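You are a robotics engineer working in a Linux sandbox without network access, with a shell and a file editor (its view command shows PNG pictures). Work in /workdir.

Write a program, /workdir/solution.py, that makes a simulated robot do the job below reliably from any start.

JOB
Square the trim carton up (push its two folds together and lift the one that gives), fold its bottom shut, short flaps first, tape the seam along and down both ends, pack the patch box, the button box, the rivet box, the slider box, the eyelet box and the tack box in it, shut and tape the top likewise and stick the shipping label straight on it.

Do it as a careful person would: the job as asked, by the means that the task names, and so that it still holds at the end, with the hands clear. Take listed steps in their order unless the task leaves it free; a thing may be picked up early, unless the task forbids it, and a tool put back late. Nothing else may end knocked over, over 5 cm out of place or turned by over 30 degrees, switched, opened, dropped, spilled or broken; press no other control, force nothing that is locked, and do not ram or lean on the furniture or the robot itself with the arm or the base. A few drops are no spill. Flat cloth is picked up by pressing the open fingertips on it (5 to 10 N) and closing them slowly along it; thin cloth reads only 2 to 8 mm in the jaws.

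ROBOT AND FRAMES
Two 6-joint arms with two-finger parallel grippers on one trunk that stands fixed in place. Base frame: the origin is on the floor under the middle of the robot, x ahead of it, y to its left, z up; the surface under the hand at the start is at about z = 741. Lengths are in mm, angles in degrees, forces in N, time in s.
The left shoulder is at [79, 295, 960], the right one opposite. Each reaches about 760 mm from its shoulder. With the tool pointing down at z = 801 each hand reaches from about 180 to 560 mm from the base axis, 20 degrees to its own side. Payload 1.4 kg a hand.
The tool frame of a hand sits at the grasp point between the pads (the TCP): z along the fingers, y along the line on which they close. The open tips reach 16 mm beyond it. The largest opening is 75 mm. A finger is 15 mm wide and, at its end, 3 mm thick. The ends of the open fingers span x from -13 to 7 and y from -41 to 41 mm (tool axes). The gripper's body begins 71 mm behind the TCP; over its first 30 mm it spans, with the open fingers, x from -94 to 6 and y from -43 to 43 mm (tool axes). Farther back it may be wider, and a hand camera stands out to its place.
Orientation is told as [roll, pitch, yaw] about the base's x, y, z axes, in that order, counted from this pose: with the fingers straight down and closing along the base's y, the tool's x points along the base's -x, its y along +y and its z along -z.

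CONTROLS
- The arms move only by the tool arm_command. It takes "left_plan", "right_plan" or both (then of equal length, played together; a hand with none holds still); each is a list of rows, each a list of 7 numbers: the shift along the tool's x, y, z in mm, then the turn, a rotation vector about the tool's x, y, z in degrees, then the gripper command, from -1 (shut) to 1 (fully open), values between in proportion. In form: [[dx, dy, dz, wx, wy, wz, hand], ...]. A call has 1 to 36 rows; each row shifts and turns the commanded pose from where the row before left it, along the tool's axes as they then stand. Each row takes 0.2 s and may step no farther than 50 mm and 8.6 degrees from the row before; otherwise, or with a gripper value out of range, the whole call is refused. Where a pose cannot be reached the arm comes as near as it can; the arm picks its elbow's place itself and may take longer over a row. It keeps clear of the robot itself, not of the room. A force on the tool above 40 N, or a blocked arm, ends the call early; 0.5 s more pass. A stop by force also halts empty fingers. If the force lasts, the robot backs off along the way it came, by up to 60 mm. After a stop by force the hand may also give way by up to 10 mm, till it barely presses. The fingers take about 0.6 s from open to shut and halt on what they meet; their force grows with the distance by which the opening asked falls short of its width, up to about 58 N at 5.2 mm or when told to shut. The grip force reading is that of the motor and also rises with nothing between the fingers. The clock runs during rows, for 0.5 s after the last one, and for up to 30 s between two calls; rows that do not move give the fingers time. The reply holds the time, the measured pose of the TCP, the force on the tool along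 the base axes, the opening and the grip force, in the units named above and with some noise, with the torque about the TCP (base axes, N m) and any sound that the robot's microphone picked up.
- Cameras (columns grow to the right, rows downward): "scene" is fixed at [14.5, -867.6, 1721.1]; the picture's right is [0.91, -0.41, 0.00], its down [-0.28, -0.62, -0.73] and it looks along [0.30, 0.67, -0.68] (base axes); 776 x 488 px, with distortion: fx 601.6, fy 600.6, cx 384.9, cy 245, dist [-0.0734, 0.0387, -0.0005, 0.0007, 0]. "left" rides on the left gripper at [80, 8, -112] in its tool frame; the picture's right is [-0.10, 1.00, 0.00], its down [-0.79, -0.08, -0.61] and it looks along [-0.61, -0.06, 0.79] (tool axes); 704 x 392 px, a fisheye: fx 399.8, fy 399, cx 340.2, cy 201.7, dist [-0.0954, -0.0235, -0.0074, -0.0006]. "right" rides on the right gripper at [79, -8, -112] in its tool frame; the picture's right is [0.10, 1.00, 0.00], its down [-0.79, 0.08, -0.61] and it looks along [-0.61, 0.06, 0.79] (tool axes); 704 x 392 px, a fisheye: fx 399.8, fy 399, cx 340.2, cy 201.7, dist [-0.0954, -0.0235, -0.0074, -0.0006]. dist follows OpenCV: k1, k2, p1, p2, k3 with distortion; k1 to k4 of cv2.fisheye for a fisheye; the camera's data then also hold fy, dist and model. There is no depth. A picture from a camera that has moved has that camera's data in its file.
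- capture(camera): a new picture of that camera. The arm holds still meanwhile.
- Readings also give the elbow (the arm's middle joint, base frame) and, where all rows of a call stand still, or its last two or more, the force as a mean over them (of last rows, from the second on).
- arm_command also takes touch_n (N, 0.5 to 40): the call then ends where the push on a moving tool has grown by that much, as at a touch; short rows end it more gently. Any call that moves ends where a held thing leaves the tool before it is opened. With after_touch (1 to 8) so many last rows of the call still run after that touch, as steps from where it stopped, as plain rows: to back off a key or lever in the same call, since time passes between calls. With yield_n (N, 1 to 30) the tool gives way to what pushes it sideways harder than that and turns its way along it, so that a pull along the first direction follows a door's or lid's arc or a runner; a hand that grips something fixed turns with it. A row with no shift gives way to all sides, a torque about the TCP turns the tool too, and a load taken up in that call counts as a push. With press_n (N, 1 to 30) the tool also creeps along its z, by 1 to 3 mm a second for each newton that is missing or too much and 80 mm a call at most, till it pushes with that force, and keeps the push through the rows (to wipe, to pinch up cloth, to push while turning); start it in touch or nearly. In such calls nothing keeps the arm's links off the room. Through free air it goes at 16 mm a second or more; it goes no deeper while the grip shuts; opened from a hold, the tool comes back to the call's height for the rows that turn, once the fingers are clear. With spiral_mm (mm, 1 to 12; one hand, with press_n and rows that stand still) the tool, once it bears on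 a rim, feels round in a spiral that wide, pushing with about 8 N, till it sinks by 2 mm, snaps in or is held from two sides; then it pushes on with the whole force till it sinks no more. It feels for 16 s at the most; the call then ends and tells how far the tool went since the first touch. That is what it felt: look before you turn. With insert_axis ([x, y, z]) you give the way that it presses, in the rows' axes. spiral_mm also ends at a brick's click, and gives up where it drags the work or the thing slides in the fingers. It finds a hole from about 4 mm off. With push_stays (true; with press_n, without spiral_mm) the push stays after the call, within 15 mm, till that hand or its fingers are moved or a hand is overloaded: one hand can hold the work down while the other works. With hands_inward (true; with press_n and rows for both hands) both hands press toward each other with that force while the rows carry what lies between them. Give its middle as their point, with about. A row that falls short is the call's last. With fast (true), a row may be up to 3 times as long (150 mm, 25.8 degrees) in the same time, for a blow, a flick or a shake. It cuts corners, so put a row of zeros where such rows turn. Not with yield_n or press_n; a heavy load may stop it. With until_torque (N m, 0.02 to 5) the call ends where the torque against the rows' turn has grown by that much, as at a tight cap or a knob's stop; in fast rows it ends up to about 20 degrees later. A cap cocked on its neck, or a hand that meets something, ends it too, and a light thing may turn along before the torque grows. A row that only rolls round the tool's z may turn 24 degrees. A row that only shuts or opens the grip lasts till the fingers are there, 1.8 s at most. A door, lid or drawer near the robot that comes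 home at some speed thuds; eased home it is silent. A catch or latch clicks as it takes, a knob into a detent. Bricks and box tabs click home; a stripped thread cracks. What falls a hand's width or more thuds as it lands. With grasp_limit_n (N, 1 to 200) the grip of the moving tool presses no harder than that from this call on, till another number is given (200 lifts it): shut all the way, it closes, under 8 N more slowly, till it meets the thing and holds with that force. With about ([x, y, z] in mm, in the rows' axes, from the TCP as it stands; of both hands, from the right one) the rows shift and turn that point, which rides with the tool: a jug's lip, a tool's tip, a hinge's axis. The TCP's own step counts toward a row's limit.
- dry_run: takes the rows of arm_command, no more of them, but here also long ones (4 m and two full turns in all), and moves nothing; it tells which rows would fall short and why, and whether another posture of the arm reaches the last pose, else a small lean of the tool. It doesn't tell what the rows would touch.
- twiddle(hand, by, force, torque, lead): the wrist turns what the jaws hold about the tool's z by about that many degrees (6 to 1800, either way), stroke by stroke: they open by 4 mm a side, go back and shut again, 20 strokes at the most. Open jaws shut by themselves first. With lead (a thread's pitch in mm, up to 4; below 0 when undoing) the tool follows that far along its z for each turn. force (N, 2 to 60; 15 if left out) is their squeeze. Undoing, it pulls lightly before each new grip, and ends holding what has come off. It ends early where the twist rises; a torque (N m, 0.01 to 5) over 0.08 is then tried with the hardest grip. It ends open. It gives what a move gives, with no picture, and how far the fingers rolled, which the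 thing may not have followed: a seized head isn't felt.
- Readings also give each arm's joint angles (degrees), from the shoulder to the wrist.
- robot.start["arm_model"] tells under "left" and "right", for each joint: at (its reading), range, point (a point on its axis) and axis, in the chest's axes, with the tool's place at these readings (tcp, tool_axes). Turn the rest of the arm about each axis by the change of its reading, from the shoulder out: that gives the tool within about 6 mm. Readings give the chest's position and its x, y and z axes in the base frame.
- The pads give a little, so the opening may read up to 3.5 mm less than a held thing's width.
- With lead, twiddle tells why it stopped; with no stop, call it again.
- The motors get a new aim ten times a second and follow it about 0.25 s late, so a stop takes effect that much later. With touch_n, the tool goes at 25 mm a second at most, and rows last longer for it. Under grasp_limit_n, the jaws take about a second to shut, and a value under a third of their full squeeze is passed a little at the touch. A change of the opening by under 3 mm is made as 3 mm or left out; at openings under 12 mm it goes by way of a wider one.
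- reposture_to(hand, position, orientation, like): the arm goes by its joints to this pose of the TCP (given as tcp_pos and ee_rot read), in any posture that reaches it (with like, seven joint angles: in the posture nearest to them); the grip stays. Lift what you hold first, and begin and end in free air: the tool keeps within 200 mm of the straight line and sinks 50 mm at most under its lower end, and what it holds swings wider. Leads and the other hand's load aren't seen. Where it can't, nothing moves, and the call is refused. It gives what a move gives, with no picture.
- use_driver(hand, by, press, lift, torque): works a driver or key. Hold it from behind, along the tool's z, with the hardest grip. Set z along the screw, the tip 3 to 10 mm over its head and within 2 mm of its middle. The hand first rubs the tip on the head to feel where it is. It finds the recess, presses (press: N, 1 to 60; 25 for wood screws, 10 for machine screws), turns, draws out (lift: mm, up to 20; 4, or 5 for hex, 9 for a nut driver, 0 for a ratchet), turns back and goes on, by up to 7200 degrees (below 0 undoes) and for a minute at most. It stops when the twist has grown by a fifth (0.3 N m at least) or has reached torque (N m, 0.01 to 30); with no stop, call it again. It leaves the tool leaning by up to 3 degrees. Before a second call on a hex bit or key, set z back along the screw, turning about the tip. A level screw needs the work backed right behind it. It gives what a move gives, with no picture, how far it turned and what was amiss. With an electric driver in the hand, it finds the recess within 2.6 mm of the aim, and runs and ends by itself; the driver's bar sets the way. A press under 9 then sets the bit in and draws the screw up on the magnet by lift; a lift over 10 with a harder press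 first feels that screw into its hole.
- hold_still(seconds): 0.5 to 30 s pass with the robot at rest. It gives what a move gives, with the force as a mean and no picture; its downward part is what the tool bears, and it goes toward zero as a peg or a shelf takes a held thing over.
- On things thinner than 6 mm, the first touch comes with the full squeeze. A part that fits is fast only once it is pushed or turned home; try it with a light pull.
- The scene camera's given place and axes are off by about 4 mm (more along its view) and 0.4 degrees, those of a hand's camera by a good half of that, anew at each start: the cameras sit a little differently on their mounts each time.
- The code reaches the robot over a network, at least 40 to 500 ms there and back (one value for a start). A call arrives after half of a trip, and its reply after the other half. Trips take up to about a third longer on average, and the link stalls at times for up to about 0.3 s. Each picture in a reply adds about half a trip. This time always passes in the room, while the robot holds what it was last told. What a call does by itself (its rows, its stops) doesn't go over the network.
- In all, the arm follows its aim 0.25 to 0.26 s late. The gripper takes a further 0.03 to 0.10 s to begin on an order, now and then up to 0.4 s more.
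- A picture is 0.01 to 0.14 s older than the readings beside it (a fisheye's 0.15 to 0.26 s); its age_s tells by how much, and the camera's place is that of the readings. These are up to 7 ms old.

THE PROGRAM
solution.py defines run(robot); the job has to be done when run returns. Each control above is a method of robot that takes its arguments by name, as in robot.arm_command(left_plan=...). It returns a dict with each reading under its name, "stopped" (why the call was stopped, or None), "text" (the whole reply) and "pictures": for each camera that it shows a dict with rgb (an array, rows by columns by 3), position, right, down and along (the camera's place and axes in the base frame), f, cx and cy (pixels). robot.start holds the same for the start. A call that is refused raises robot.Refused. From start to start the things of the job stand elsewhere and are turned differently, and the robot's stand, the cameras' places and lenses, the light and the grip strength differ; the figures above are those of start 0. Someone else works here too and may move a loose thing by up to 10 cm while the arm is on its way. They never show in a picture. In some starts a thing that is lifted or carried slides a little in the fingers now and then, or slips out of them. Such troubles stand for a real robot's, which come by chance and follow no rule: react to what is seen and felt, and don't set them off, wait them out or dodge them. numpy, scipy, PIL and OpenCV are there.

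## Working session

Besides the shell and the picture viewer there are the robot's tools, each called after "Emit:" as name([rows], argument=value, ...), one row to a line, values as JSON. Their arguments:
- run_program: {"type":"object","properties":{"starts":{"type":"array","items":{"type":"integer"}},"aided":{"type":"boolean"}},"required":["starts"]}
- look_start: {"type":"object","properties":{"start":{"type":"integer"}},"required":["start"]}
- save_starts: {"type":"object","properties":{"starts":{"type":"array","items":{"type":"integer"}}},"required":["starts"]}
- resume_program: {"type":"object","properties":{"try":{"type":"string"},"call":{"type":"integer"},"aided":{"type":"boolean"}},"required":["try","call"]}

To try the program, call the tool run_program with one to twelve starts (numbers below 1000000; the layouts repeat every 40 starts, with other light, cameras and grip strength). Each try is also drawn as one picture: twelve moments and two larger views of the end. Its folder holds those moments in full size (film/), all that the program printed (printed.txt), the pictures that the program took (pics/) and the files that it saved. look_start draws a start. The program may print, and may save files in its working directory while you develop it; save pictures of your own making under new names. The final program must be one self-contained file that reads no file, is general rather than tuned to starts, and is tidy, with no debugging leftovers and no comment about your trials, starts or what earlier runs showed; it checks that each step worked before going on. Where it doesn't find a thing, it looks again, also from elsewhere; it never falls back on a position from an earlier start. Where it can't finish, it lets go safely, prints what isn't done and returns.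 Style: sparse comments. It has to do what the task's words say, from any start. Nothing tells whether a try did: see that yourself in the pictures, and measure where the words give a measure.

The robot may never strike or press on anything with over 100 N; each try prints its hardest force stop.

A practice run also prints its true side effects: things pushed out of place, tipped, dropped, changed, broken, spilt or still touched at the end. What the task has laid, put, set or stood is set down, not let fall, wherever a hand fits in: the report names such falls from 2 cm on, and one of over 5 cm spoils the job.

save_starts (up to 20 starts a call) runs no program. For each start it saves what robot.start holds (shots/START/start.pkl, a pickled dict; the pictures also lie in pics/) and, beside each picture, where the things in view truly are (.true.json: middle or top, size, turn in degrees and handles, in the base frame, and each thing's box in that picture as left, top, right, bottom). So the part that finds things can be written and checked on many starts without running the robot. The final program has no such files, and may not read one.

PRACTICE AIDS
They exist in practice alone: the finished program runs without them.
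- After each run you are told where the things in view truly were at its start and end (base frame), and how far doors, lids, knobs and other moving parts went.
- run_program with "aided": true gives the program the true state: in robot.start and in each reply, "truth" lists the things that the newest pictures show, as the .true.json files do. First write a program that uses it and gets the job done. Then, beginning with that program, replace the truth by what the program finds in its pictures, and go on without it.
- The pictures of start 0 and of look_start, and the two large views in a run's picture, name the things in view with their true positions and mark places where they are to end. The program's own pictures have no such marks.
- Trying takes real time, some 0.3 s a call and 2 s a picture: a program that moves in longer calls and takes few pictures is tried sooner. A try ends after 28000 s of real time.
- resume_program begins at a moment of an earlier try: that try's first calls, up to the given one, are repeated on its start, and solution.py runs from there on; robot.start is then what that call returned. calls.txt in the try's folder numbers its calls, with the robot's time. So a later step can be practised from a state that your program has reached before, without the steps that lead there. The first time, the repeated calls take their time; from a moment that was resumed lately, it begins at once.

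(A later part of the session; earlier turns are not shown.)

```bash
cd /workdir/tmp && cat f2.py; cat ../allmock.sh ../report.sh; grep -E "STOP|KEY|roll|held|guard" ../runs/081_start1/log.txt | sed -n '1,40p' | cut -c1-110 | tail -22; grep -c "would meet" ../runs/081_start*/calls.txt
```

```text
from st import *
run=sys.argv[1]
for st in map(int,sys.argv[2].split(',')):
    S=states('%s_start%d'%(run,st)); L=open('/workdir/runs/%s_start%d/log.txt'%(run,st)).read()
    rows=[(int(m[1]),m[2],m[3]) for m in re.finditer(r'#(\d+) roll \((.*?)\) at (\S+)',L)]
    groups=[]
    for r in rows:
        if r[1].startswith('-155'): groups.append([])
        groups[-1].append(r)
    for G in groups[:2]:
        out=''; best=(999,); bf=(999,)
        for n,row,at in G:
            a,J=arms_at(S[n],st); C=J['carton']; a.load['right']=np.zeros((0,4))
            B={s:a.spheres(s,a.aim(s)) for s in SIDES}
            d=cdist(B['left'][0][-15:],B['right'][0])-B['left'][1][-15:,None]-B['right'][1]
            best=min(best,(d.min(),n,row[:14]))
            P,r=B['right']
            for j,(c,Rb,half) in enumerate(a.room['fixed']):
                bf=min(bf,((np.linalg.norm(np.maximum(np.abs((P[:-6]-c)@Rb)-half,0),axis=1)-r[:-6]).min(),j,n,row[:14]))
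            if 'SHORT #%d '%n in L: out+=' SHORT'; break
        across=[int(r[2].split(',')[1]) for r in G]
        print(st,I(C.centre),'%.0f'%C.yaw,'arm %.0f #%d %s'%best,'| fixed %.0f %d #%d %s'%bf,out,'| across',min(across),max(across), 'sd %.1f'%np.std(across))
#!/bin/bash
# allmock.sh "starts"
for s in $1; do echo $s; done | xargs -P 2 -I{} sh -c 'V=1 DRY=1 S={} OMP_NUM_THREADS=1 OPENBLAS_NUM_THREADS=1 python3 mk.py t1.py > tmp/mock_{}.txt 2>&1'
#!/bin/bash
for s in $1; do f=tmp/mock_$s.txt; echo "-- $s: $(grep -E 'mock ok|Failed|Error' $f | tail -1) $(grep -E ', in [a-z_]+$' $f | sed 's/.*in //' | tail -n +4 | tr '\n' '>') sh$(grep -c ' shift ' $f) $(grep 'flat carton' $f | sed 's/.*to //') $(grep "clamp \[" $f | sed 's/.*\(\[.*\]\).*/\1/' | tr -d '.\n')"; grep '^!' $f | grep -v -E "${3:-zzz}" | head -${2:-3} | cut -c1-120; done
#228 roll (-110, 12, 4, 1, -7) at -95,5,9 F 1,0,-7 w 21.7 lean 1
#229 roll (-80, 12, 6, 1, -8) at -72,3,9 F 1,-1,-8 w 21.7 lean 4
#230 roll (-48, 12, 7, 1, -10) at -48,1,9 F 1,0,-10 w 21.7 lean 6
#232 roll (-10, 12, 9, 1, -8) at -8,-2,10 F 1,0,-8 w 21.7 lean 8
#233 roll (30, 12, 15, 1, -7) at 33,-1,10 F 1,0,-7 w 21.7 lean 14
#234 roll (65, 12, 24, 1, -7) at 69,3,9 F 0,-1,-7 w 21.7 lean 23
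#235 roll (92, 12, 33, 1, -6) at 93,-1,9 F 0,-1,-4 w 21.7 lean 31
#236 roll (108, 12, 40, 0, -5) at 78,13,9 F 2,0,-1 w 21.7 lean 40
#237 roll (124, 10, 47, 0, -2) at 102,3,10 F 0,0,-4 w 21.7 lean 43
#238 roll (136, -4, 51) at 95,8,21 F -1,0,-4 w 21.7 lean 47
#239 roll (136, -22, 52) at 93,7,22 F -1,0,-4 w 21.7 lean 47
#240 roll (134, -22, 52, -2) at 93,7,22 F -1,0,-4 w 21.7 lean 47
#241 roll (134, -24, 52, -5, -1) at 96,-18,7 F -1,0,-4 w 21.7 lean 52
#242 roll (134, -36, 51, -6, -2) at 90,-17,7 F -1,0,-4 w 21.7 lean 54
  KEY #243 heard snap, rip
#243 roll (134, -49, 50, -6, -2) at 21,36,16 F -2,9,-19 w 22.8 lean 94
#244 roll (134, -62, 47, -6, -2) at 9,33,15 F -5,7,-20 w 23.6 lean 95
#245 roll (134, -62, 42) at 9,18,8 F -2,1,-23 w 24.3 lean 86
#246 roll (155, -62, 42) at 10,18,-10 F -1,0,-3 w 24.3 lean 81
#247 roll (170, -40, 42) at 10,18,-10 F -1,0,-3 w 24.3 lean 81
  KEY #250 heard snap
  STOP #251 stopped in row 36 (right hand): the arm was blocked; the commanded pose is now the measured one
../runs/081_start0/calls.txt:0
../runs/081_start1/calls.txt:0
../runs/081_start10/calls.txt:0
../runs/081_start13/calls.txt:0
../runs/081_start14/calls.txt:0
../runs/081_start2/calls.txt:0
../runs/081_start3/calls.txt:0
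../runs/081_start4/calls.txt:0
../runs/081_start5/calls.txt:0
../runs/081_start6/calls.txt:0
../runs/081_start8/calls.txt:0
../runs/081_start9/calls.txt:0
```

```bash
cd /workdir/tmp && cat st.py; python3 f2.py 081 0,1,2,3,4,5,8,9,10,13,14 | cut -c1-150
```

```text
from lib import *
import base64,re
MODEL=eval([l for l in open('/workdir/devlib.py') if l.startswith('MODEL')][0][8:])
class R0:
    start=None
def states(run):
    return {x['n']:x for x in map(json.loads,open('/workdir/runs/%s/state.txt'%run))}
_A={}
def arms_at(x, start):
    if start not in _A:
        r=R0(); r.start=pickle.load(open('/workdir/shots/%d/start.pkl'%start,'rb')) if start<20 else None
        if r.start is None: r.start={**x['last'],'arm_model':MODEL,'chest position':[0,0,960]}
        _A[start]=Arms(r)
    a=_A[start]; a.last=x['last']; a.grip=x['grip']; a.sent={s:(np.array(v[0]),np.array(v[1])) for s,v in x['cmd'].items()}
    d,a.error,a.weight,a.load,a.room,a.slack,*_=pickle.loads(base64.b64decode(x['job'])); a.correct(a.error)
    J={}
    for k,(cls,v) in d.items():
        if cls=='Carton': o=object.__new__(Carton); o.__dict__.update(v); v=o
        J[k]=v
    return a,J
0 406,-34,877 50 arm 29 #269 136, -4, 51 | fixed 18 2 #270 136, -22, 52  | across -14 9 sd 4.2
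0 403,-35,793 49 arm 29 #564 136, -4, 51 | fixed 17 2 #565 136, -22, 52  | across -11 6 sd 3.7
1 400,-16,877 50 arm 15 #237 124, 10, 47, 0 | fixed 40 2 #237 124, 10, 47, 0  SHORT | across -18 36 sd 11.5
2 401,-40,877 50 arm 33 #267 136, -4, 51 | fixed 11 2 #268 136, -22, 52  | across -10 6 sd 4.1
3 402,-69,877 50 arm 52 #268 136, -4, 51 | fixed 7 2 #269 136, -22, 52  | across -14 11 sd 4.3
3 403,-64,793 49 arm 53 #596 136, -4, 51 | fixed 12 2 #605 170, -40, 42  | across -9 7 sd 3.7
4 401,-68,877 50 arm 49 #284 136, -4, 51 | fixed 5 2 #285 136, -22, 52  | across -12 7 sd 4.5
4 403,-59,793 49 arm 46 #608 136, -4, 51 | fixed 13 2 #609 136, -22, 52  | across -8 5 sd 3.5
5 409,-30,877 50 arm 17 #239 136, -4, 51 | fixed 22 2 #240 136, -22, 52  | across -13 10 sd 5.7
5 406,-19,793 50 arm 23 #572 136, -4, 51 | fixed 18 2 #573 136, -22, 52  | across -10 8 sd 4.0
8 401,-63,877 50 arm 46 #312 124, 10, 47, 0 | fixed 8 2 #314 136, -22, 52  | across -11 9 sd 4.3
8 402,-66,793 49 arm 53 #603 136, -4, 51 | fixed 14 2 #604 136, -22, 52  | across -9 7 sd 3.9
9 409,-27,877 51 arm 31 #301 136, -4, 51 | fixed 16 2 #302 136, -22, 52  | across -10 11 sd 5.3
9 415,-37,877 55 arm 53 #366 136, -4, 51 | fixed 13 2 #367 136, -22, 52  | across -12 9 sd 5.2
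10 398,-63,877 50 arm 46 #280 136, -4, 51 | fixed 4 2 #281 136, -22, 52  | across -9 7 sd 4.3
10 401,-62,793 49 arm 42 #571 136, -4, 51 | fixed 12 2 #572 136, -22, 52  | across -8 13 sd 4.5
13 400,-22,877 49 arm 6 #241 136, -4, 51 | fixed 13 2 #242 136, -22, 52  | across -11 11 sd 5.4
13 399,-21,793 48 arm 6 #566 136, -4, 51 | fixed 15 2 #567 136, -22, 52  | across -9 12 sd 5.1
14 402,-67,877 50 arm 49 #284 136, -4, 51 | fixed 6 2 #285 136, -22, 52  | across -9 8 sd 4.4
14 401,-65,793 49 arm 45 #586 136, -4, 51 | fixed 13 2 #587 136, -22, 52  | across -8 10 sd 4.4
```

```bash
cd /workdir/tmp && cat > f3.py <<'E'
from st import *
r=R0(); r.start=pickle.load(open('/workdir/shots/0/start.pkl','rb')); a=Arms(r)
gun=(V(0,0,0),np.eye(3)); held=in_hand(gun_grip(gun,-1),*gun)
ROWS=[(-140,35,-3),(-175,25,-3),(-175,-50,-3),(-136,-56,-3,5),(-110,12,4,1,-7),(-48,12,7,1,-10)],[(-10,12,9,1,-8),(65,12,24,1,-7),(108,12,40,0,-5),(124,10,47,0,-2),(136,-4,51),(136,-22,52),(134,-49,50,-6,-2),(134,-62,42),(134,-62,26),(170,-40,40)]
def ev(x,y,yaw,top):
    C=Carton(V(x,y,793 if top else 877),upright(yaw),90,[90,95,90,95]+[90*top]*4); T=Taping(a,C,held)
    g=fx=jl=jr=999; Z=[]
    a.grip={'left':opening(48),'right':SHUT}; a.load['right']=gun_spheres(held); a.weight['right']=(0,0)
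    try:
        for k,rows in enumerate(ROWS):
            ql=a.solve('left',*(T.beside(16) if k else T.astride(50,48,0,0,17))[:2]); jl=min(jl,a.kin['left'].margin(ql)); L=a.spheres('left',ql)
            for row in rows:
                q=a.solve('right',*T.gun(*row)); jr=min(jr,a.kin['right'].margin(q)); P,rr=a.spheres('right',q); nl=len(a.load['right'])
                Z.append(np.column_stack([P,rr])[:-8])
                keep=np.r_[:len(P)-15-nl,len(P)-15:len(P)]; P,rr=P[keep],rr[keep]
                g=min(g,(cdist(L[0][-15:],P)-L[1][-15:,None]-rr).min())
                c,Rb,half=a.room['fixed'][2]; fx=min(fx,(np.linalg.norm(np.maximum(np.abs((P[:-6]-c)@Rb)-half,0),axis=1)-rr[:-6]).min())
    except (Failed,TypeError): return None
    a.load['right']=np.zeros((0,4)); a.grip=dict.fromkeys(SIDES,OPEN); fm=[]
    for s,i,tl in (('left',0,(42,39)),('right',2,(12,3))):
        fm.append(a.ease(s,[fingertip_on_flap(C,i,*row[:4],np.interp(row[0],(45,90),tl))[0] for row in (BRACE,*LONG_FOLD)]))
    return g,fx,jl,jr,*fm,np.vstack(Z)
if __name__=='__main__':
  for yaw in (50,55,60):
    for x in (390,410,430):
        o='%d x%d '%(yaw,x)
        for y in (-90,-65,-40,-15,10):
            E=[ev(x,y,yaw,t) for t in (0,1)]
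            o+='| %-24s'%('-' if None in E else I(np.min([e[:-1] for e in E],0)))
        print(o)
  for yaw in (50,55,60):
    Z=ev(410,-40,yaw,1)[-1]; low=Z[Z[:,2]-Z[:,3]<822]; print(yaw,'low y min',(low[:,1]-low[:,3]).min(),'at x',low[(low[:,1]-low[:,3]).argmin(),0],'x max',(low[:,0]+low[:,3]).max(),'all x max',(Z[:,0]+Z[:,3]).max(),Z[(Z[:,0]+Z[:,3]).argmax()])
E
python3 f3.py
```

```text
50 x390 | 60,-7,41,24,51,14       | 54,-4,41,24,49,15       | 39,1,41,24,47,17        | 25,1,41,24,45,19        | 9,3,40,24,43,22         
50 x410 | 60,13,38,27,50,19       | 49,15,38,27,48,19       | 33,18,38,27,46,21       | 18,18,38,27,44,23       | 3,18,37,27,43,26        
50 x430 | 53,33,33,30,46,23       | 43,33,34,30,48,24       | 28,33,34,30,46,25       | 13,32,34,29,44,27       | -3,32,33,29,42,30       
55 x390 | 60,-16,42,26,54,18      | 60,-16,44,27,52,18      | 59,-15,45,27,50,19      | 52,-10,45,27,48,21      | 34,-7,44,28,45,24       
55 x410 | 60,4,41,27,53,22        | 59,4,43,30,51,23        | 59,4,43,30,49,24        | 45,8,43,30,47,25        | 30,10,42,30,45,28       
55 x430 | -                       | -                       | -                       | -                       | -                       
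60 x390 | 62,-23,41,19,58,22      | 60,-23,43,26,56,22      | 59,-23,44,30,53,23      | 59,-23,45,30,51,24      | 59,-17,45,30,48,26      
60 x410 | -                       | -                       | -                       | -                       | -                       
60 x430 | -                       | -                       | -                       | -                       | -                       
50 low y min -185.34685617582556 at x 542.4709284301365 x max 576.3257950722445 all x max 648.8285238238192 [ 626.8 -210.2  917.2   22. ]
55 low y min -173.29367300892125 at x 553.5887652470362 x max 585.0904854446584 all x max 662.8365207401913 [ 640.8 -190.6  917.2   22. ]
60 low y min -160.31728504369585 at x 563.6137762838916 x max 592.6139479557405 all x max 675.0876358665145 [ 653.1 -170.   917.2   22. ]
```

```bash
cd /workdir/tmp && sed -i "s/jr=min(jr,a.kin\['right'\].margin(q))/jr=min(jr,a.kin['right'].margin(q),q[2])/" f3.py && cat > f4.py <<'E'
from f3 import *
for yaw in (50,52,54):
    for x in (400,410,420):
        o='%d x%d '%(yaw,x)
        for y in (-65,-50,-35):
            E=[ev(x,y,yaw,t) for t in (0,1)]
            o+='| %-24s'%('-' if None in E else I(np.min([e[:-1] for e in E],0)))
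        print(o)
for x,y,yaw in ((410,-50,52),(420,-50,54)):
  for top in (0,1):
    C=Carton(V(x,y,793 if top else 877),upright(yaw),90,[90,95,90,95]+[90*top]*4); T=Taping(a,C,held)
    print([I(a.solve('right',*T.gun(*row))[2]) for row in ROWS[0]+ROWS[1]], [I(a.solve('left',*p[:2])[2]) for p in (T.astride(50,72,85),T.astride(50,48,0,0,17),T.beside(16))])
E
python3 f4.py
```

```text
50 x400 | 51,6,40,25,48,17        | 42,8,40,25,47,18        | 33,9,40,25,46,19        
50 x410 | 49,15,38,27,48,19       | 39,17,38,27,47,20       | 30,18,38,27,46,21       
50 x420 | 46,25,36,28,48,21       | 37,26,36,28,47,22       | 28,26,36,28,46,23       
52 x400 | 60,-1,42,26,50,18       | 53,3,42,27,48,19        | 44,4,42,27,47,20        
52 x410 | 60,9,40,28,49,21        | 50,12,40,28,48,21       | 41,13,40,28,47,22       
52 x420 | 57,19,39,29,49,23       | 48,21,39,29,48,23       | 38,22,38,29,47,24       
54 x400 | 59,-5,44,28,51,20       | 59,-4,44,28,50,20       | 55,0,44,28,48,21        
54 x410 | 59,5,42,29,51,22        | 59,5,42,29,49,23        | 52,9,42,29,48,23        
54 x420 | 59,15,41,27,50,24       | 59,15,41,29,49,25       | 49,19,41,30,48,25       
['57', '48', '74', '87', '84', '97', '101', '109', '110', '109', '110', '113', '119', '120', '121', '111'] ['79', '102', '80']
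['83', '76', '91', '103', '104', '117', '121', '128', '126', '124', '123', '125', '129', '131', '135', '124'] ['98', '114', '91']
['48', '33', '66', '81', '79', '94', '99', '110', '112', '112', '113', '117', '123', '123', '122', '114'] ['76', '100', '80']
['77', '69', '85', '97', '100', '114', '119', '129', '129', '127', '126', '128', '133', '134', '137', '127'] ['96', '112', '90']
```

```bash
cd /workdir/tmp && export OMP_NUM_THREADS=1 OPENBLAS_NUM_THREADS=1 && cat > d3.py <<'E'
import lib
from lib import *
import multiprocessing as mp, time
cv2.setNumThreads(1)
S=[]
def sure(shape,views,*a): S.append(shape.support(views)); return True
lib.sure=sure
def one(sf):
    s,f=sf; _,vs,_=load(f); T=seen(vs); tb=Table(vs); out=[]; G=find_gun(vs,tb); oth=[feeder_block(find_label(vs,tb))]+gun_blocks(*G)+[find_leaflet(vs)]
    for k in (0,18,19,17):
        for n in BOXES:
            t0=time.time(); B=find_box([vs[k]],n,tb,oth); t=T.get(n)
            if B and t: out.append((s,k,n,norm((B[0]-t['centre'])[:2]),abs(wrap(heading(B[1][:,0])-t['yaw'],180)),B[2][2]==BOXES[n][2]/2,*S[-1],bool(showing([vs[k]],V(*t['centre']))),time.time()-t0))
        g=find_gun([vs[k]],tb)
        if g: out.append((s,k,'gun',norm(g[0]-G[0]),abs(wrap(heading(g[1][:,0])-heading(G[1][:,0]))),True,*S[-1],bool(showing([vs[k]],G[0])),0))
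    return out
R=sum(mp.Pool(2).map(one,list(surveys().items()),1),[]); pickle.dump(R,open('d3.pkl','wb'))
E
time python3 d3.py; cat > d4.py <<'E'
import pickle,numpy as np
R=pickle.load(open('d3.pkl','rb'))
for kind in ('box','gun'):
  Q=[r for r in R if kind in r[2]]
  good=[r for r in Q if r[3]<12 and r[4]<10 and r[5]]; near=[r for r in Q if r[3]<40 and r not in good]; bad=[r for r in Q if r[3]>=40]
  print(kind,len(good),len(near),len(bad),'t',np.mean([r[-1] for r in Q]))
  f=lambda r:'%d:%d%s(%d,%d,%d)'%(r[0],r[1],r[2][:3],r[6]*100,r[7]*100,r[8]*100)
  print(' good low',[f(r) for r in sorted(good,key=lambda r:r[6]+.3*r[7])[:10]])
  print(' near',[f(r) for r in sorted(near,key=lambda r:-r[6]-.3*r[7])[:14]])
  print(' bad high',[f(r) for r in sorted(bad,key=lambda r:-r[6]-.3*r[7])[:16]])
E
python3 d4.py
```

```text
box 150 8 43 t 0.24958552412725798
 good low ['0:0but(20,23,63)', '18:0tac(15,43,38)', '13:0but(21,24,49)', '10:0tac(16,42,61)', '10:0riv(19,34,66)', '12:18tac(18,37,67)', '14:19riv(22,26,66)', '3:19tac(27,10,68)', '10:18but(24,24,60)', '18:19tac(23,26,68)']
 near ['9:19pat(35,27,27)', '5:19pat(38,9,64)', '6:19tac(21,51,19)', '1:19pat(34,5,16)', '13:19riv(34,0,65)', '13:19tac(29,2,68)', '14:18riv(26,11,21)', '13:19eye(26,2,68)']
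 bad high ['9:0pat(46,91,15)', '8:0pat(44,41,9)', '14:18sli(35,57,27)', '12:17pat(24,84,26)', '4:17pat(41,18,14)', '8:18sli(19,63,51)', '2:18pat(31,16,31)', '1:17pat(6,94,3)', '10:17pat(8,79,3)', '18:0pat(9,75,3)', '9:18pat(14,49,49)', '12:18pat(7,68,48)', '4:17sli(15,37,50)', '12:17sli(17,30,53)', '14:17sli(8,49,45)', '7:17pat(15,15,25)']
gun 15 1 29 t 0.0
 good low ['6:17gun(28,95,77)', '2:17gun(31,96,73)', '10:17gun(31,96,78)', '7:17gun(33,97,78)', '1:17gun(35,94,61)', '5:17gun(35,97,61)', '14:17gun(35,99,60)', '18:17gun(35,99,54)', '8:17gun(36,99,71)', '9:17gun(37,99,60)']
 near ['5:18gun(10,64,16)']
 bad high ['1:0gun(51,61,3)', '6:18gun(19,-28,10)', '18:0gun(19,-35,10)', '13:18gun(15,-26,24)', '2:18gun(8,-5,18)', '14:18gun(18,-60,30)', '4:0gun(21,-69,27)', '13:0gun(6,-30,20)', '12:0gun(20,-79,43)', '5:19gun(11,-50,8)', '1:18gun(18,-73,55)', '6:0gun(17,-75,74)', '14:0gun(17,-76,44)', '10:18gun(22,-94,22)', '10:19gun(15,-76,74)', '6:19gun(13,-73,63)']
real	1m38.202s
user	3m1.682s
sys	0m1.736s
```

```bash
cd /workdir && grep -hE "STOP|KEY|SHORT" runs/07[6-9]*/log.txt runs/08*/log.txt | sed -E 's/#[0-9]+//; s/row [0-9]+/row N/; s/[0-9]+ N/X N/; s/; the commanded.*//; s/\(the readings.*//' | cut -c1-130 | sort | uniq -c | sort -rn | head -20; grep -E "STOP" runs/081*/log.txt | grep -v "held thing" | cut -c1-110 | awk -F: '{print $1}' | uniq -c; grep -hE "held thing left" runs/0[5-8]*/log.txt | sed -E 's/.*row ([0-9]+) \((\w+).*/\1\2/' | tr '\n' ' '; cat runs/081_start0/printed.txt | head; tail -3 runs/081_start0/calls.txt | cut -c1-200
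```

```text
     30   KEY  heard snap
     14   KEY  heard snap, rip
     11   STOP  stopped in row N (right hand): the held thing left the tool
      7   STOP  stopped in row N (right hand): the force on the tool passed its limit at X N 
      7   STOP  stopped in row N (left hand): the held thing left the tool
      3   SHORT  right row N (row 1: the arm would meet the robot's body; short by 9.0 mm and 1.0 degrees)
      2   SHORT  right row N (row 1: the arm would meet the robot's body; short by 9.0 mm and 2.0 degrees)
      1   STOP  stopped in row N (right hand): the arm was blocked
      1   SHORT  right row N (row 5: the arm would meet the other arm; short by 7.0 mm and 1.0 degrees)
      1   SHORT  right row N (row 3: the arm would meet the other arm; short by 5.0 mm and 1.0 degrees)
      1   SHORT  right row N (row 2: the arm would meet the robot's body; short by 7.0 mm and 2.0 degrees)
      1   SHORT  right row N (row 2: the arm would meet the robot's body; short by 6.0 mm and 0.0 degrees)
      1   SHORT  right row N (row 2: the arm would meet the other arm; short by 8.0 mm and 1.0 degrees)
      1   SHORT  right row N (row 2: the arm would meet the other arm; short by 3.0 mm and 1.0 degrees)
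      1   SHORT  right row N (row 1: the arm would meet the robot's body; short by 9.0 mm and 3.0 degrees)
      1   SHORT  right row N (row 1: the arm would meet the robot's body; short by 9.0 mm and 0.0 degrees)
      1   SHORT  right row N (row 1: the arm would meet the robot's body; short by 8.0 mm and 2.0 degrees)
      1   SHORT  right row N (row 1: the arm would meet the robot's body; short by 6.0 mm and 2.0 degrees)
      1   SHORT  right row N (row 1: the arm would meet the robot's body; short by 10.0 mm and 3.0 degrees)
      1   SHORT  right row N (row 1: the arm would meet the robot's body; short by 10.0 mm and 2.0 degrees)
      1 runs/081_start1/log.txt
      7 runs/081_start13/log.txt
6left 6left 4left 4left 8left 11right 7left 2left 2right 5right 2right 2right 2right 2right 4right 3left 4right 6left 15left 4right 5left 2right 3left 4right 3left 2right 5left 4right 653 1125.3 s arm_command
654 1125.3 s capture
655 1128.0 s arm_command
```

```bash
cd /workdir/tmp && cp -r ../src ../old/src_081b && python3 - <<'E'
from ed import *
# ---- arms
f='src/b_arms.py'
sub(f,'''        self.holds, self.load, self.weight = {}, {}, {}
''','''        self.holds, self.load, self.weight, self.gain = {}, {}, {}, {}
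''')
sub(f,'"""Sends one row for each pose; returns why it was stopped, if it was."""','"""Sends one row for each pose."""')
sub(f,'''                    raise Lost("a held thing slipped out of the fingers")
            if stopped and not slipped:
                return stopped
            first += max(int(slipped[1]) - 1, 0) if slipped else 36
        return None
''','''                    raise Failed("a held thing slipped out of the fingers")
            if stopped and not slipped:
                raise Failed("an arm was stopped")
            first += max(int(slipped[1]) - 1, 0) if slipped else 36
''')
sub(f,'        return self.play(paths, **options)\n','        self.play(paths, **options)\n')
sub(f,'''        if self.play({s: [(*self.kin[s].chain(curve(t)[s])[:2], grips[s]) for t in times] for s in goals}):
            raise Failed("an arm was stopped on its way")
''','''        self.play({s: [(*self.kin[s].chain(curve(t)[s])[:2], grips[s]) for t in times] for s in goals})
''')
sub(f,'''                self.sent[s] = self.nominal[s].chain(summed + 0.2 * (self.motors(s, self.reading(s)) + self.slack[s] - summed))[:2]
''','''                drift = self.motors(s, self.reading(s)) + self.slack[s] - summed
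                note("WARN drift %s %s" % (s, drift) if np.abs(drift).max() > 1.5 else "")
                self.sent[s] = self.nominal[s].chain(summed + drift * (1 if np.abs(drift).max() > 2 else 0.2))[:2]
''')
sub(f,'''            cam.side, cam.joints = camera, self.q(camera) - self.error[camera][:6]
''','''            cam.side, cam.joints, cam.gain = camera, self.q(camera) - self.error[camera][:6], self.gain.get(camera)
''')
sub('src/a_math.py','''class Lost(Failed):
    """A thing is not where it was thought to be."""


''','')
sub('src/a_math.py','from contextlib import contextmanager\n','from contextlib import contextmanager, suppress\nfrom functools import partial\n')
# ---- shapes
f='src/b_shapes.py'
between(f,'def box_at(','def gun_blocks','''def box_at(box, spot, yaw):
    return block(V(*spot, TABLE + box[2][2]), box[2], rz(yaw))


''')
sub(f,'''    def top(self):
''','''    def near(self, place, R, within, askew):
        return norm(self.centre[:2] - place) < within and norm(rotvec(R @ self.R.T)) < askew

    def body(self):
        return block(self.centre, (LONG, SHORT, HINGE[0]), self.R)

    def top(self):
''')
# ---- seeing
f='src/d_see.py'
between(f,'def fit_carton(','# ---------------------------------------------------------------- seeing the other','''def fit_carton(views, guess, loose=(), wide=False):
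    """The carton near a guess, or with wide, far from it and tipped over too; or None. The loose flaps may stand at any angle."""
    opening_up = abs(guess.end[2]) < 0.5 and guess.flaps.max() < 45
    guesses = [Carton(guess.centre, guess.R, shear, guess.flaps) for shear in ([2, *range(20, 101, 7)] if opening_up else [guess.shear])]
    if wide:
        tipped = [guess.rested(guess.centre, turn(guess.seam, angle) @ guess.R) for angle in (90, -90) if guess.shear > 70]
        guesses = [carton.rested(carton.centre, rz(yaw) @ carton.R) for carton in guesses[::2] + tipped for yaw in range(-80, 81, 20)]
    shapes = [carton_shape(carton.rested(carton.centre, carton.R), 24 if wide else 16) for carton in guesses]
    shape = locate(shapes, views, square(170, 8) if wide else square(50, 5), np.arange(-10, 11, 4 if wide else 2.5), 8, (4, 2.5, 1.5, 0.7)[not wide:])
    shape = carton_shape(carton_of(shape))
    for rough in (True, False):
        for i in loose:
            most = 120 if i % 2 else 90
            angles = np.arange(-9, most + 1, 3) if rough else np.minimum(shape.source.flaps[i] + np.arange(-3, 4), most)
            options = [carton_shape(carton_of(shape, flaps=np.where(np.arange(8) == i, angle, shape.source.flaps))) for angle in angles]
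            shape = best((option.scores(views).max() - 0.1 * min(abs(option.source.flaps[i] - guess.flaps[i]), 25), option) for option in options)
        shears = np.maximum(shape.source.shear + np.arange(-3, 4) * (2 if rough else 0.7), 2) if shape.source.shear > 2 else [2]
        shape = best(carton_shape(carton_of(shape, shear)).settled(views, (2, 1) if rough else (0.5,)) for shear in shears)
    return carton_of(shape) if sure(shape, views, 0.14 if wide else 0.19, -0.3) else None


def find_flat_carton(views):
    near = sorted(views, key=lambda view: -len([p for p in square(150, 75) + V(420, -50, TABLE) if showing([view], p)]))[:6]
    flat = Carton(V(0, 0, 0), lying(0), 2).rested((420, -50), lying(0))
    shapes = [carton_shape(flat, 25).moved(0, yaw) for yaw in range(-48, 49, 16)]
    shape = locate(shapes, near, square(200, 8), (-6, -2, 2, 6), 8, (3, 2))
    shape = carton_shape(carton_of(shape)).settled(views, (1.5, 0.7))[1]
    return carton_of(shape) if sure(shape, views, 0.1, -0.2) else None


''')
s=open('/workdir/'+f).read(); i=s.rindex('def find_flat_carton'); open('/workdir/'+f,'w').write(s[:i].rstrip()+'\n')
between(f,'def showing(','def painted','')
between(f,'def sure(','def box_shape','')
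sub(f,'''# ---------------------------------------------------------------- seeing the carton
''','''def sure(shape, views, edges, paint, share=0.15):
    """Whether the pictures bear a fitted shape out."""
    found = shape.support(views)
    note("   support %s" % I(V(*found) * 100))
    return found[0] > edges and found[1] > paint and found[2] > share


def showing(views, point, screens=()):
    """The pictures that show a point, the nearest first."""
    views = [view for view in views if evidence(view, 0, ((point - view.p) @ view.R)[None, None], LAYER["any"]) > 0.3]
    return sorted((view for view in views if not screens or not hidden(view.p, point[None], screens)), key=lambda view: norm(view.p - point))


# ---------------------------------------------------------------- seeing the carton
''')
between(f,'def box_shape(','def gun_shape','''def search(views, spots, fit, screens=()):
    """The best of the shapes that a function fits about some spots; or None."""
    fits = []
    for spot in spots:
        near = showing(views, spot, screens)[:6]
        if near:
            shape = fit(near, spot).settled(near, (1, 0.5))[1]
            edges, paint, share = shape.support(near)
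            fits.append(((edges + 0.3 * paint) * min(share + 0.3, 1), (shape, near)))
    return best(fits)[0] if fits and sure(*best(fits), 0.08, 0.04, 0.3) else None


def box_shape(name, place, R, spacing=5):
    """R's last column points out of the label."""
    half = BOXES[name] / 2
    centre = V(*place[:2], TABLE + np.abs(R[2]) @ half)
    sheets, label = faces(block(centre, half, R)), block(centre + R[:, 2] * half[2], half * V(0.88, 0.8, 0), R)
    shape = Shape(centre, R, spacing, sheets)
    for k, sheet in enumerate(sheets):
        shape.outline(sheet, 0.6)
        if k != 4:
            shape.fill(sheet, BOX_PAINT[name], 0.5)
    shape.outline(label)
    shape.fill(label, "white", 0.3)
    shape.outline(block(label[0], half * V(0.94, 0.9, 0), R), 0.3, BOX_PAINT[name])
    return shape


def box_of(name, shape):
    """The block, with its longer level side first, that a fitted box fills."""
    up = np.abs(shape.R[2]).argmax()
    order = [i for i in range(3) if i != up] + [up]
    return block(shape.centre, BOXES[name][order] / 2, rz(heading(shape.R[:, order[0]])))


def box_about(name, tipped, views, spot):
    tilts = (np.eye(3), turn(EX, 180), turn(EX, 90), turn(EX, -90), turn(EY, 90), turn(EY, -90))[:6 if tipped else 1]
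    shapes = [shape.moved(0, yaw) for shape in [box_shape(name, spot, R, 8) for R in tilts] for yaw in range(0, 180, 15)]
    shape = locate(shapes, views, square(28, 4), (0,))
    return box_shape(name, shape.centre, shape.R)


def fit_box(view, name, guess, share=0.25):
    """The box near a guess, however it lies; or None."""
    shape = close_up([box_shape(name, guess[0], rz(yaw) @ guess[1]) for yaw in (-15, 0, 15)], view, 20, (-5, 0, 5))
    if shape.support([view])[1] < 0.7:
        shape = close_up([shape, box_about(name, True, [view], guess[0])], view, 5, (-2, 0, 2))
    centre, R, half = box_of(name, shape)
    return (centre, R if R[:, 0] @ guess[1][:, 0] > 0 else R @ rz(180), half) if sure(shape, [view], 0.1, 0.3, share) else None


def find_box(views, name, table, others, tipped):
    """A box anywhere on the table but at the blocks of other things."""
    spots = [spot for spot in blobs(views, BOX_PAINT[name], TABLE + 16, 55, table, 9, 30) if distance([spot], others) > 18]
    shape = search(views, spots[:4], partial(box_about, name, tipped), others)
    return shape and box_of(name, shape)


def in_carton(views, name, carton):
    """Whether a box's colour shows through the mouth of the open carton."""
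    mouth = carton.top() + EZ * 30 + (square(100, 2) * V(1, 0.7, 0)).reshape(101, 101, 3) @ carton.R.T
    seen = [(evidence(view, 1, (mouth - view.p) @ view.R, LAYER[BOX_PAINT[name]]) > 0.3).sum() for view in views]
    note("   %s in the carton: %s" % (name, seen))
    return max(seen) > 6


''')
between(f,'def fit_gun(','def label_shape','''def fit_gun(view, guess):
    shape = locate([gun_shape(guess[0], rz(yaw) @ guess[1]) for yaw in (-12, 0, 12)], [view], square(27, 3), (-4, 0, 4), 6, (2.1, 1, 0.5))
    return (shape.centre, shape.R) if sure(shape, [view], 0.18, 0.55, 0.1) else None


def gun_about(views, spot):
    shapes = [gun_shape(V(*spot[:2], GUN_HEIGHT) - rz(yaw) @ HUB * V(1, 1, 0), rz(yaw), 12) for yaw in range(0, 360, 8)]
    shape = locate(shapes, views, square(45, 5), (0,), 6, (4, 2.5, 1.5))
    return gun_shape(shape.centre, shape.R)


def find_gun(views, table):
    shape = search(views, blobs(views, "tape", GUN_HEIGHT + 10, 130, table), gun_about)
    return shape and (shape.centre, shape.R)


''')
between(f,'def fit_label(','def find_leaflet','''def fit_label(view, guess, feeder=False):
    shapes, turns = [label_shape(*guess, feeder)], np.arange(-9, 10, 3)
    shape = close_up(shapes, view, 15, turns) if feeder else locate(shapes, [view], square(20, 2.5), turns, 4, (2.1, 1, 0.5))
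    return (shape.centre, shape.R) if sure(shape, [view], 0.12, 0.55) else None


def label_about(views, spot):
    shapes = [label_shape(V(*spot[:2], FEEDER_TOP) + rz(yaw) @ EX * 58, rz(yaw), True, 10) for yaw in range(120, 241, 8)]
    shape = locate(shapes, views, square(45, 5), (0,), 4)
    return label_shape(shape.centre, shape.R, True)


def find_label(views, table):
    shape = search(views, blobs(views, "grey", FEEDER_TOP - 35, 120, table), label_about)
    return shape and (shape.centre, shape.R)


''')
sub(f,'''    note("leaflet", I(shape.centre), heading(shape.R[:, 0]))
''','''    note("leaflet %s %.0f" % (I(shape.centre), heading(shape.R[:, 0])))
''')
# ---- grips
sub('src/e_grips.py','''def approach(pose''','''def box_roll(box, flip):
    """A grip, then its way, that rolls a tipped box over its far edge onto a broad side; and where the box ends."""
    centre, R, half = box
    (p, H), side = box_grip(box, 0, flip, 40), np.cross(EZ, R[:, 0] * flip)
    edge = centre - side * half[1] - EZ * half[2]
    way = [(edge + EZ * angle / 24 + T @ (p - edge), T @ H) for angle in (0, 24, 48, 72) for T in [turn(np.cross(side, EZ), angle)]]
    return way, block(edge - side * half[2] + EZ * half[1], half[[0, 2, 1]], R)


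def approach(pose''')
E
grep -n "Lost" ../src/[a-e]*.py
```

```text
(no output)
```

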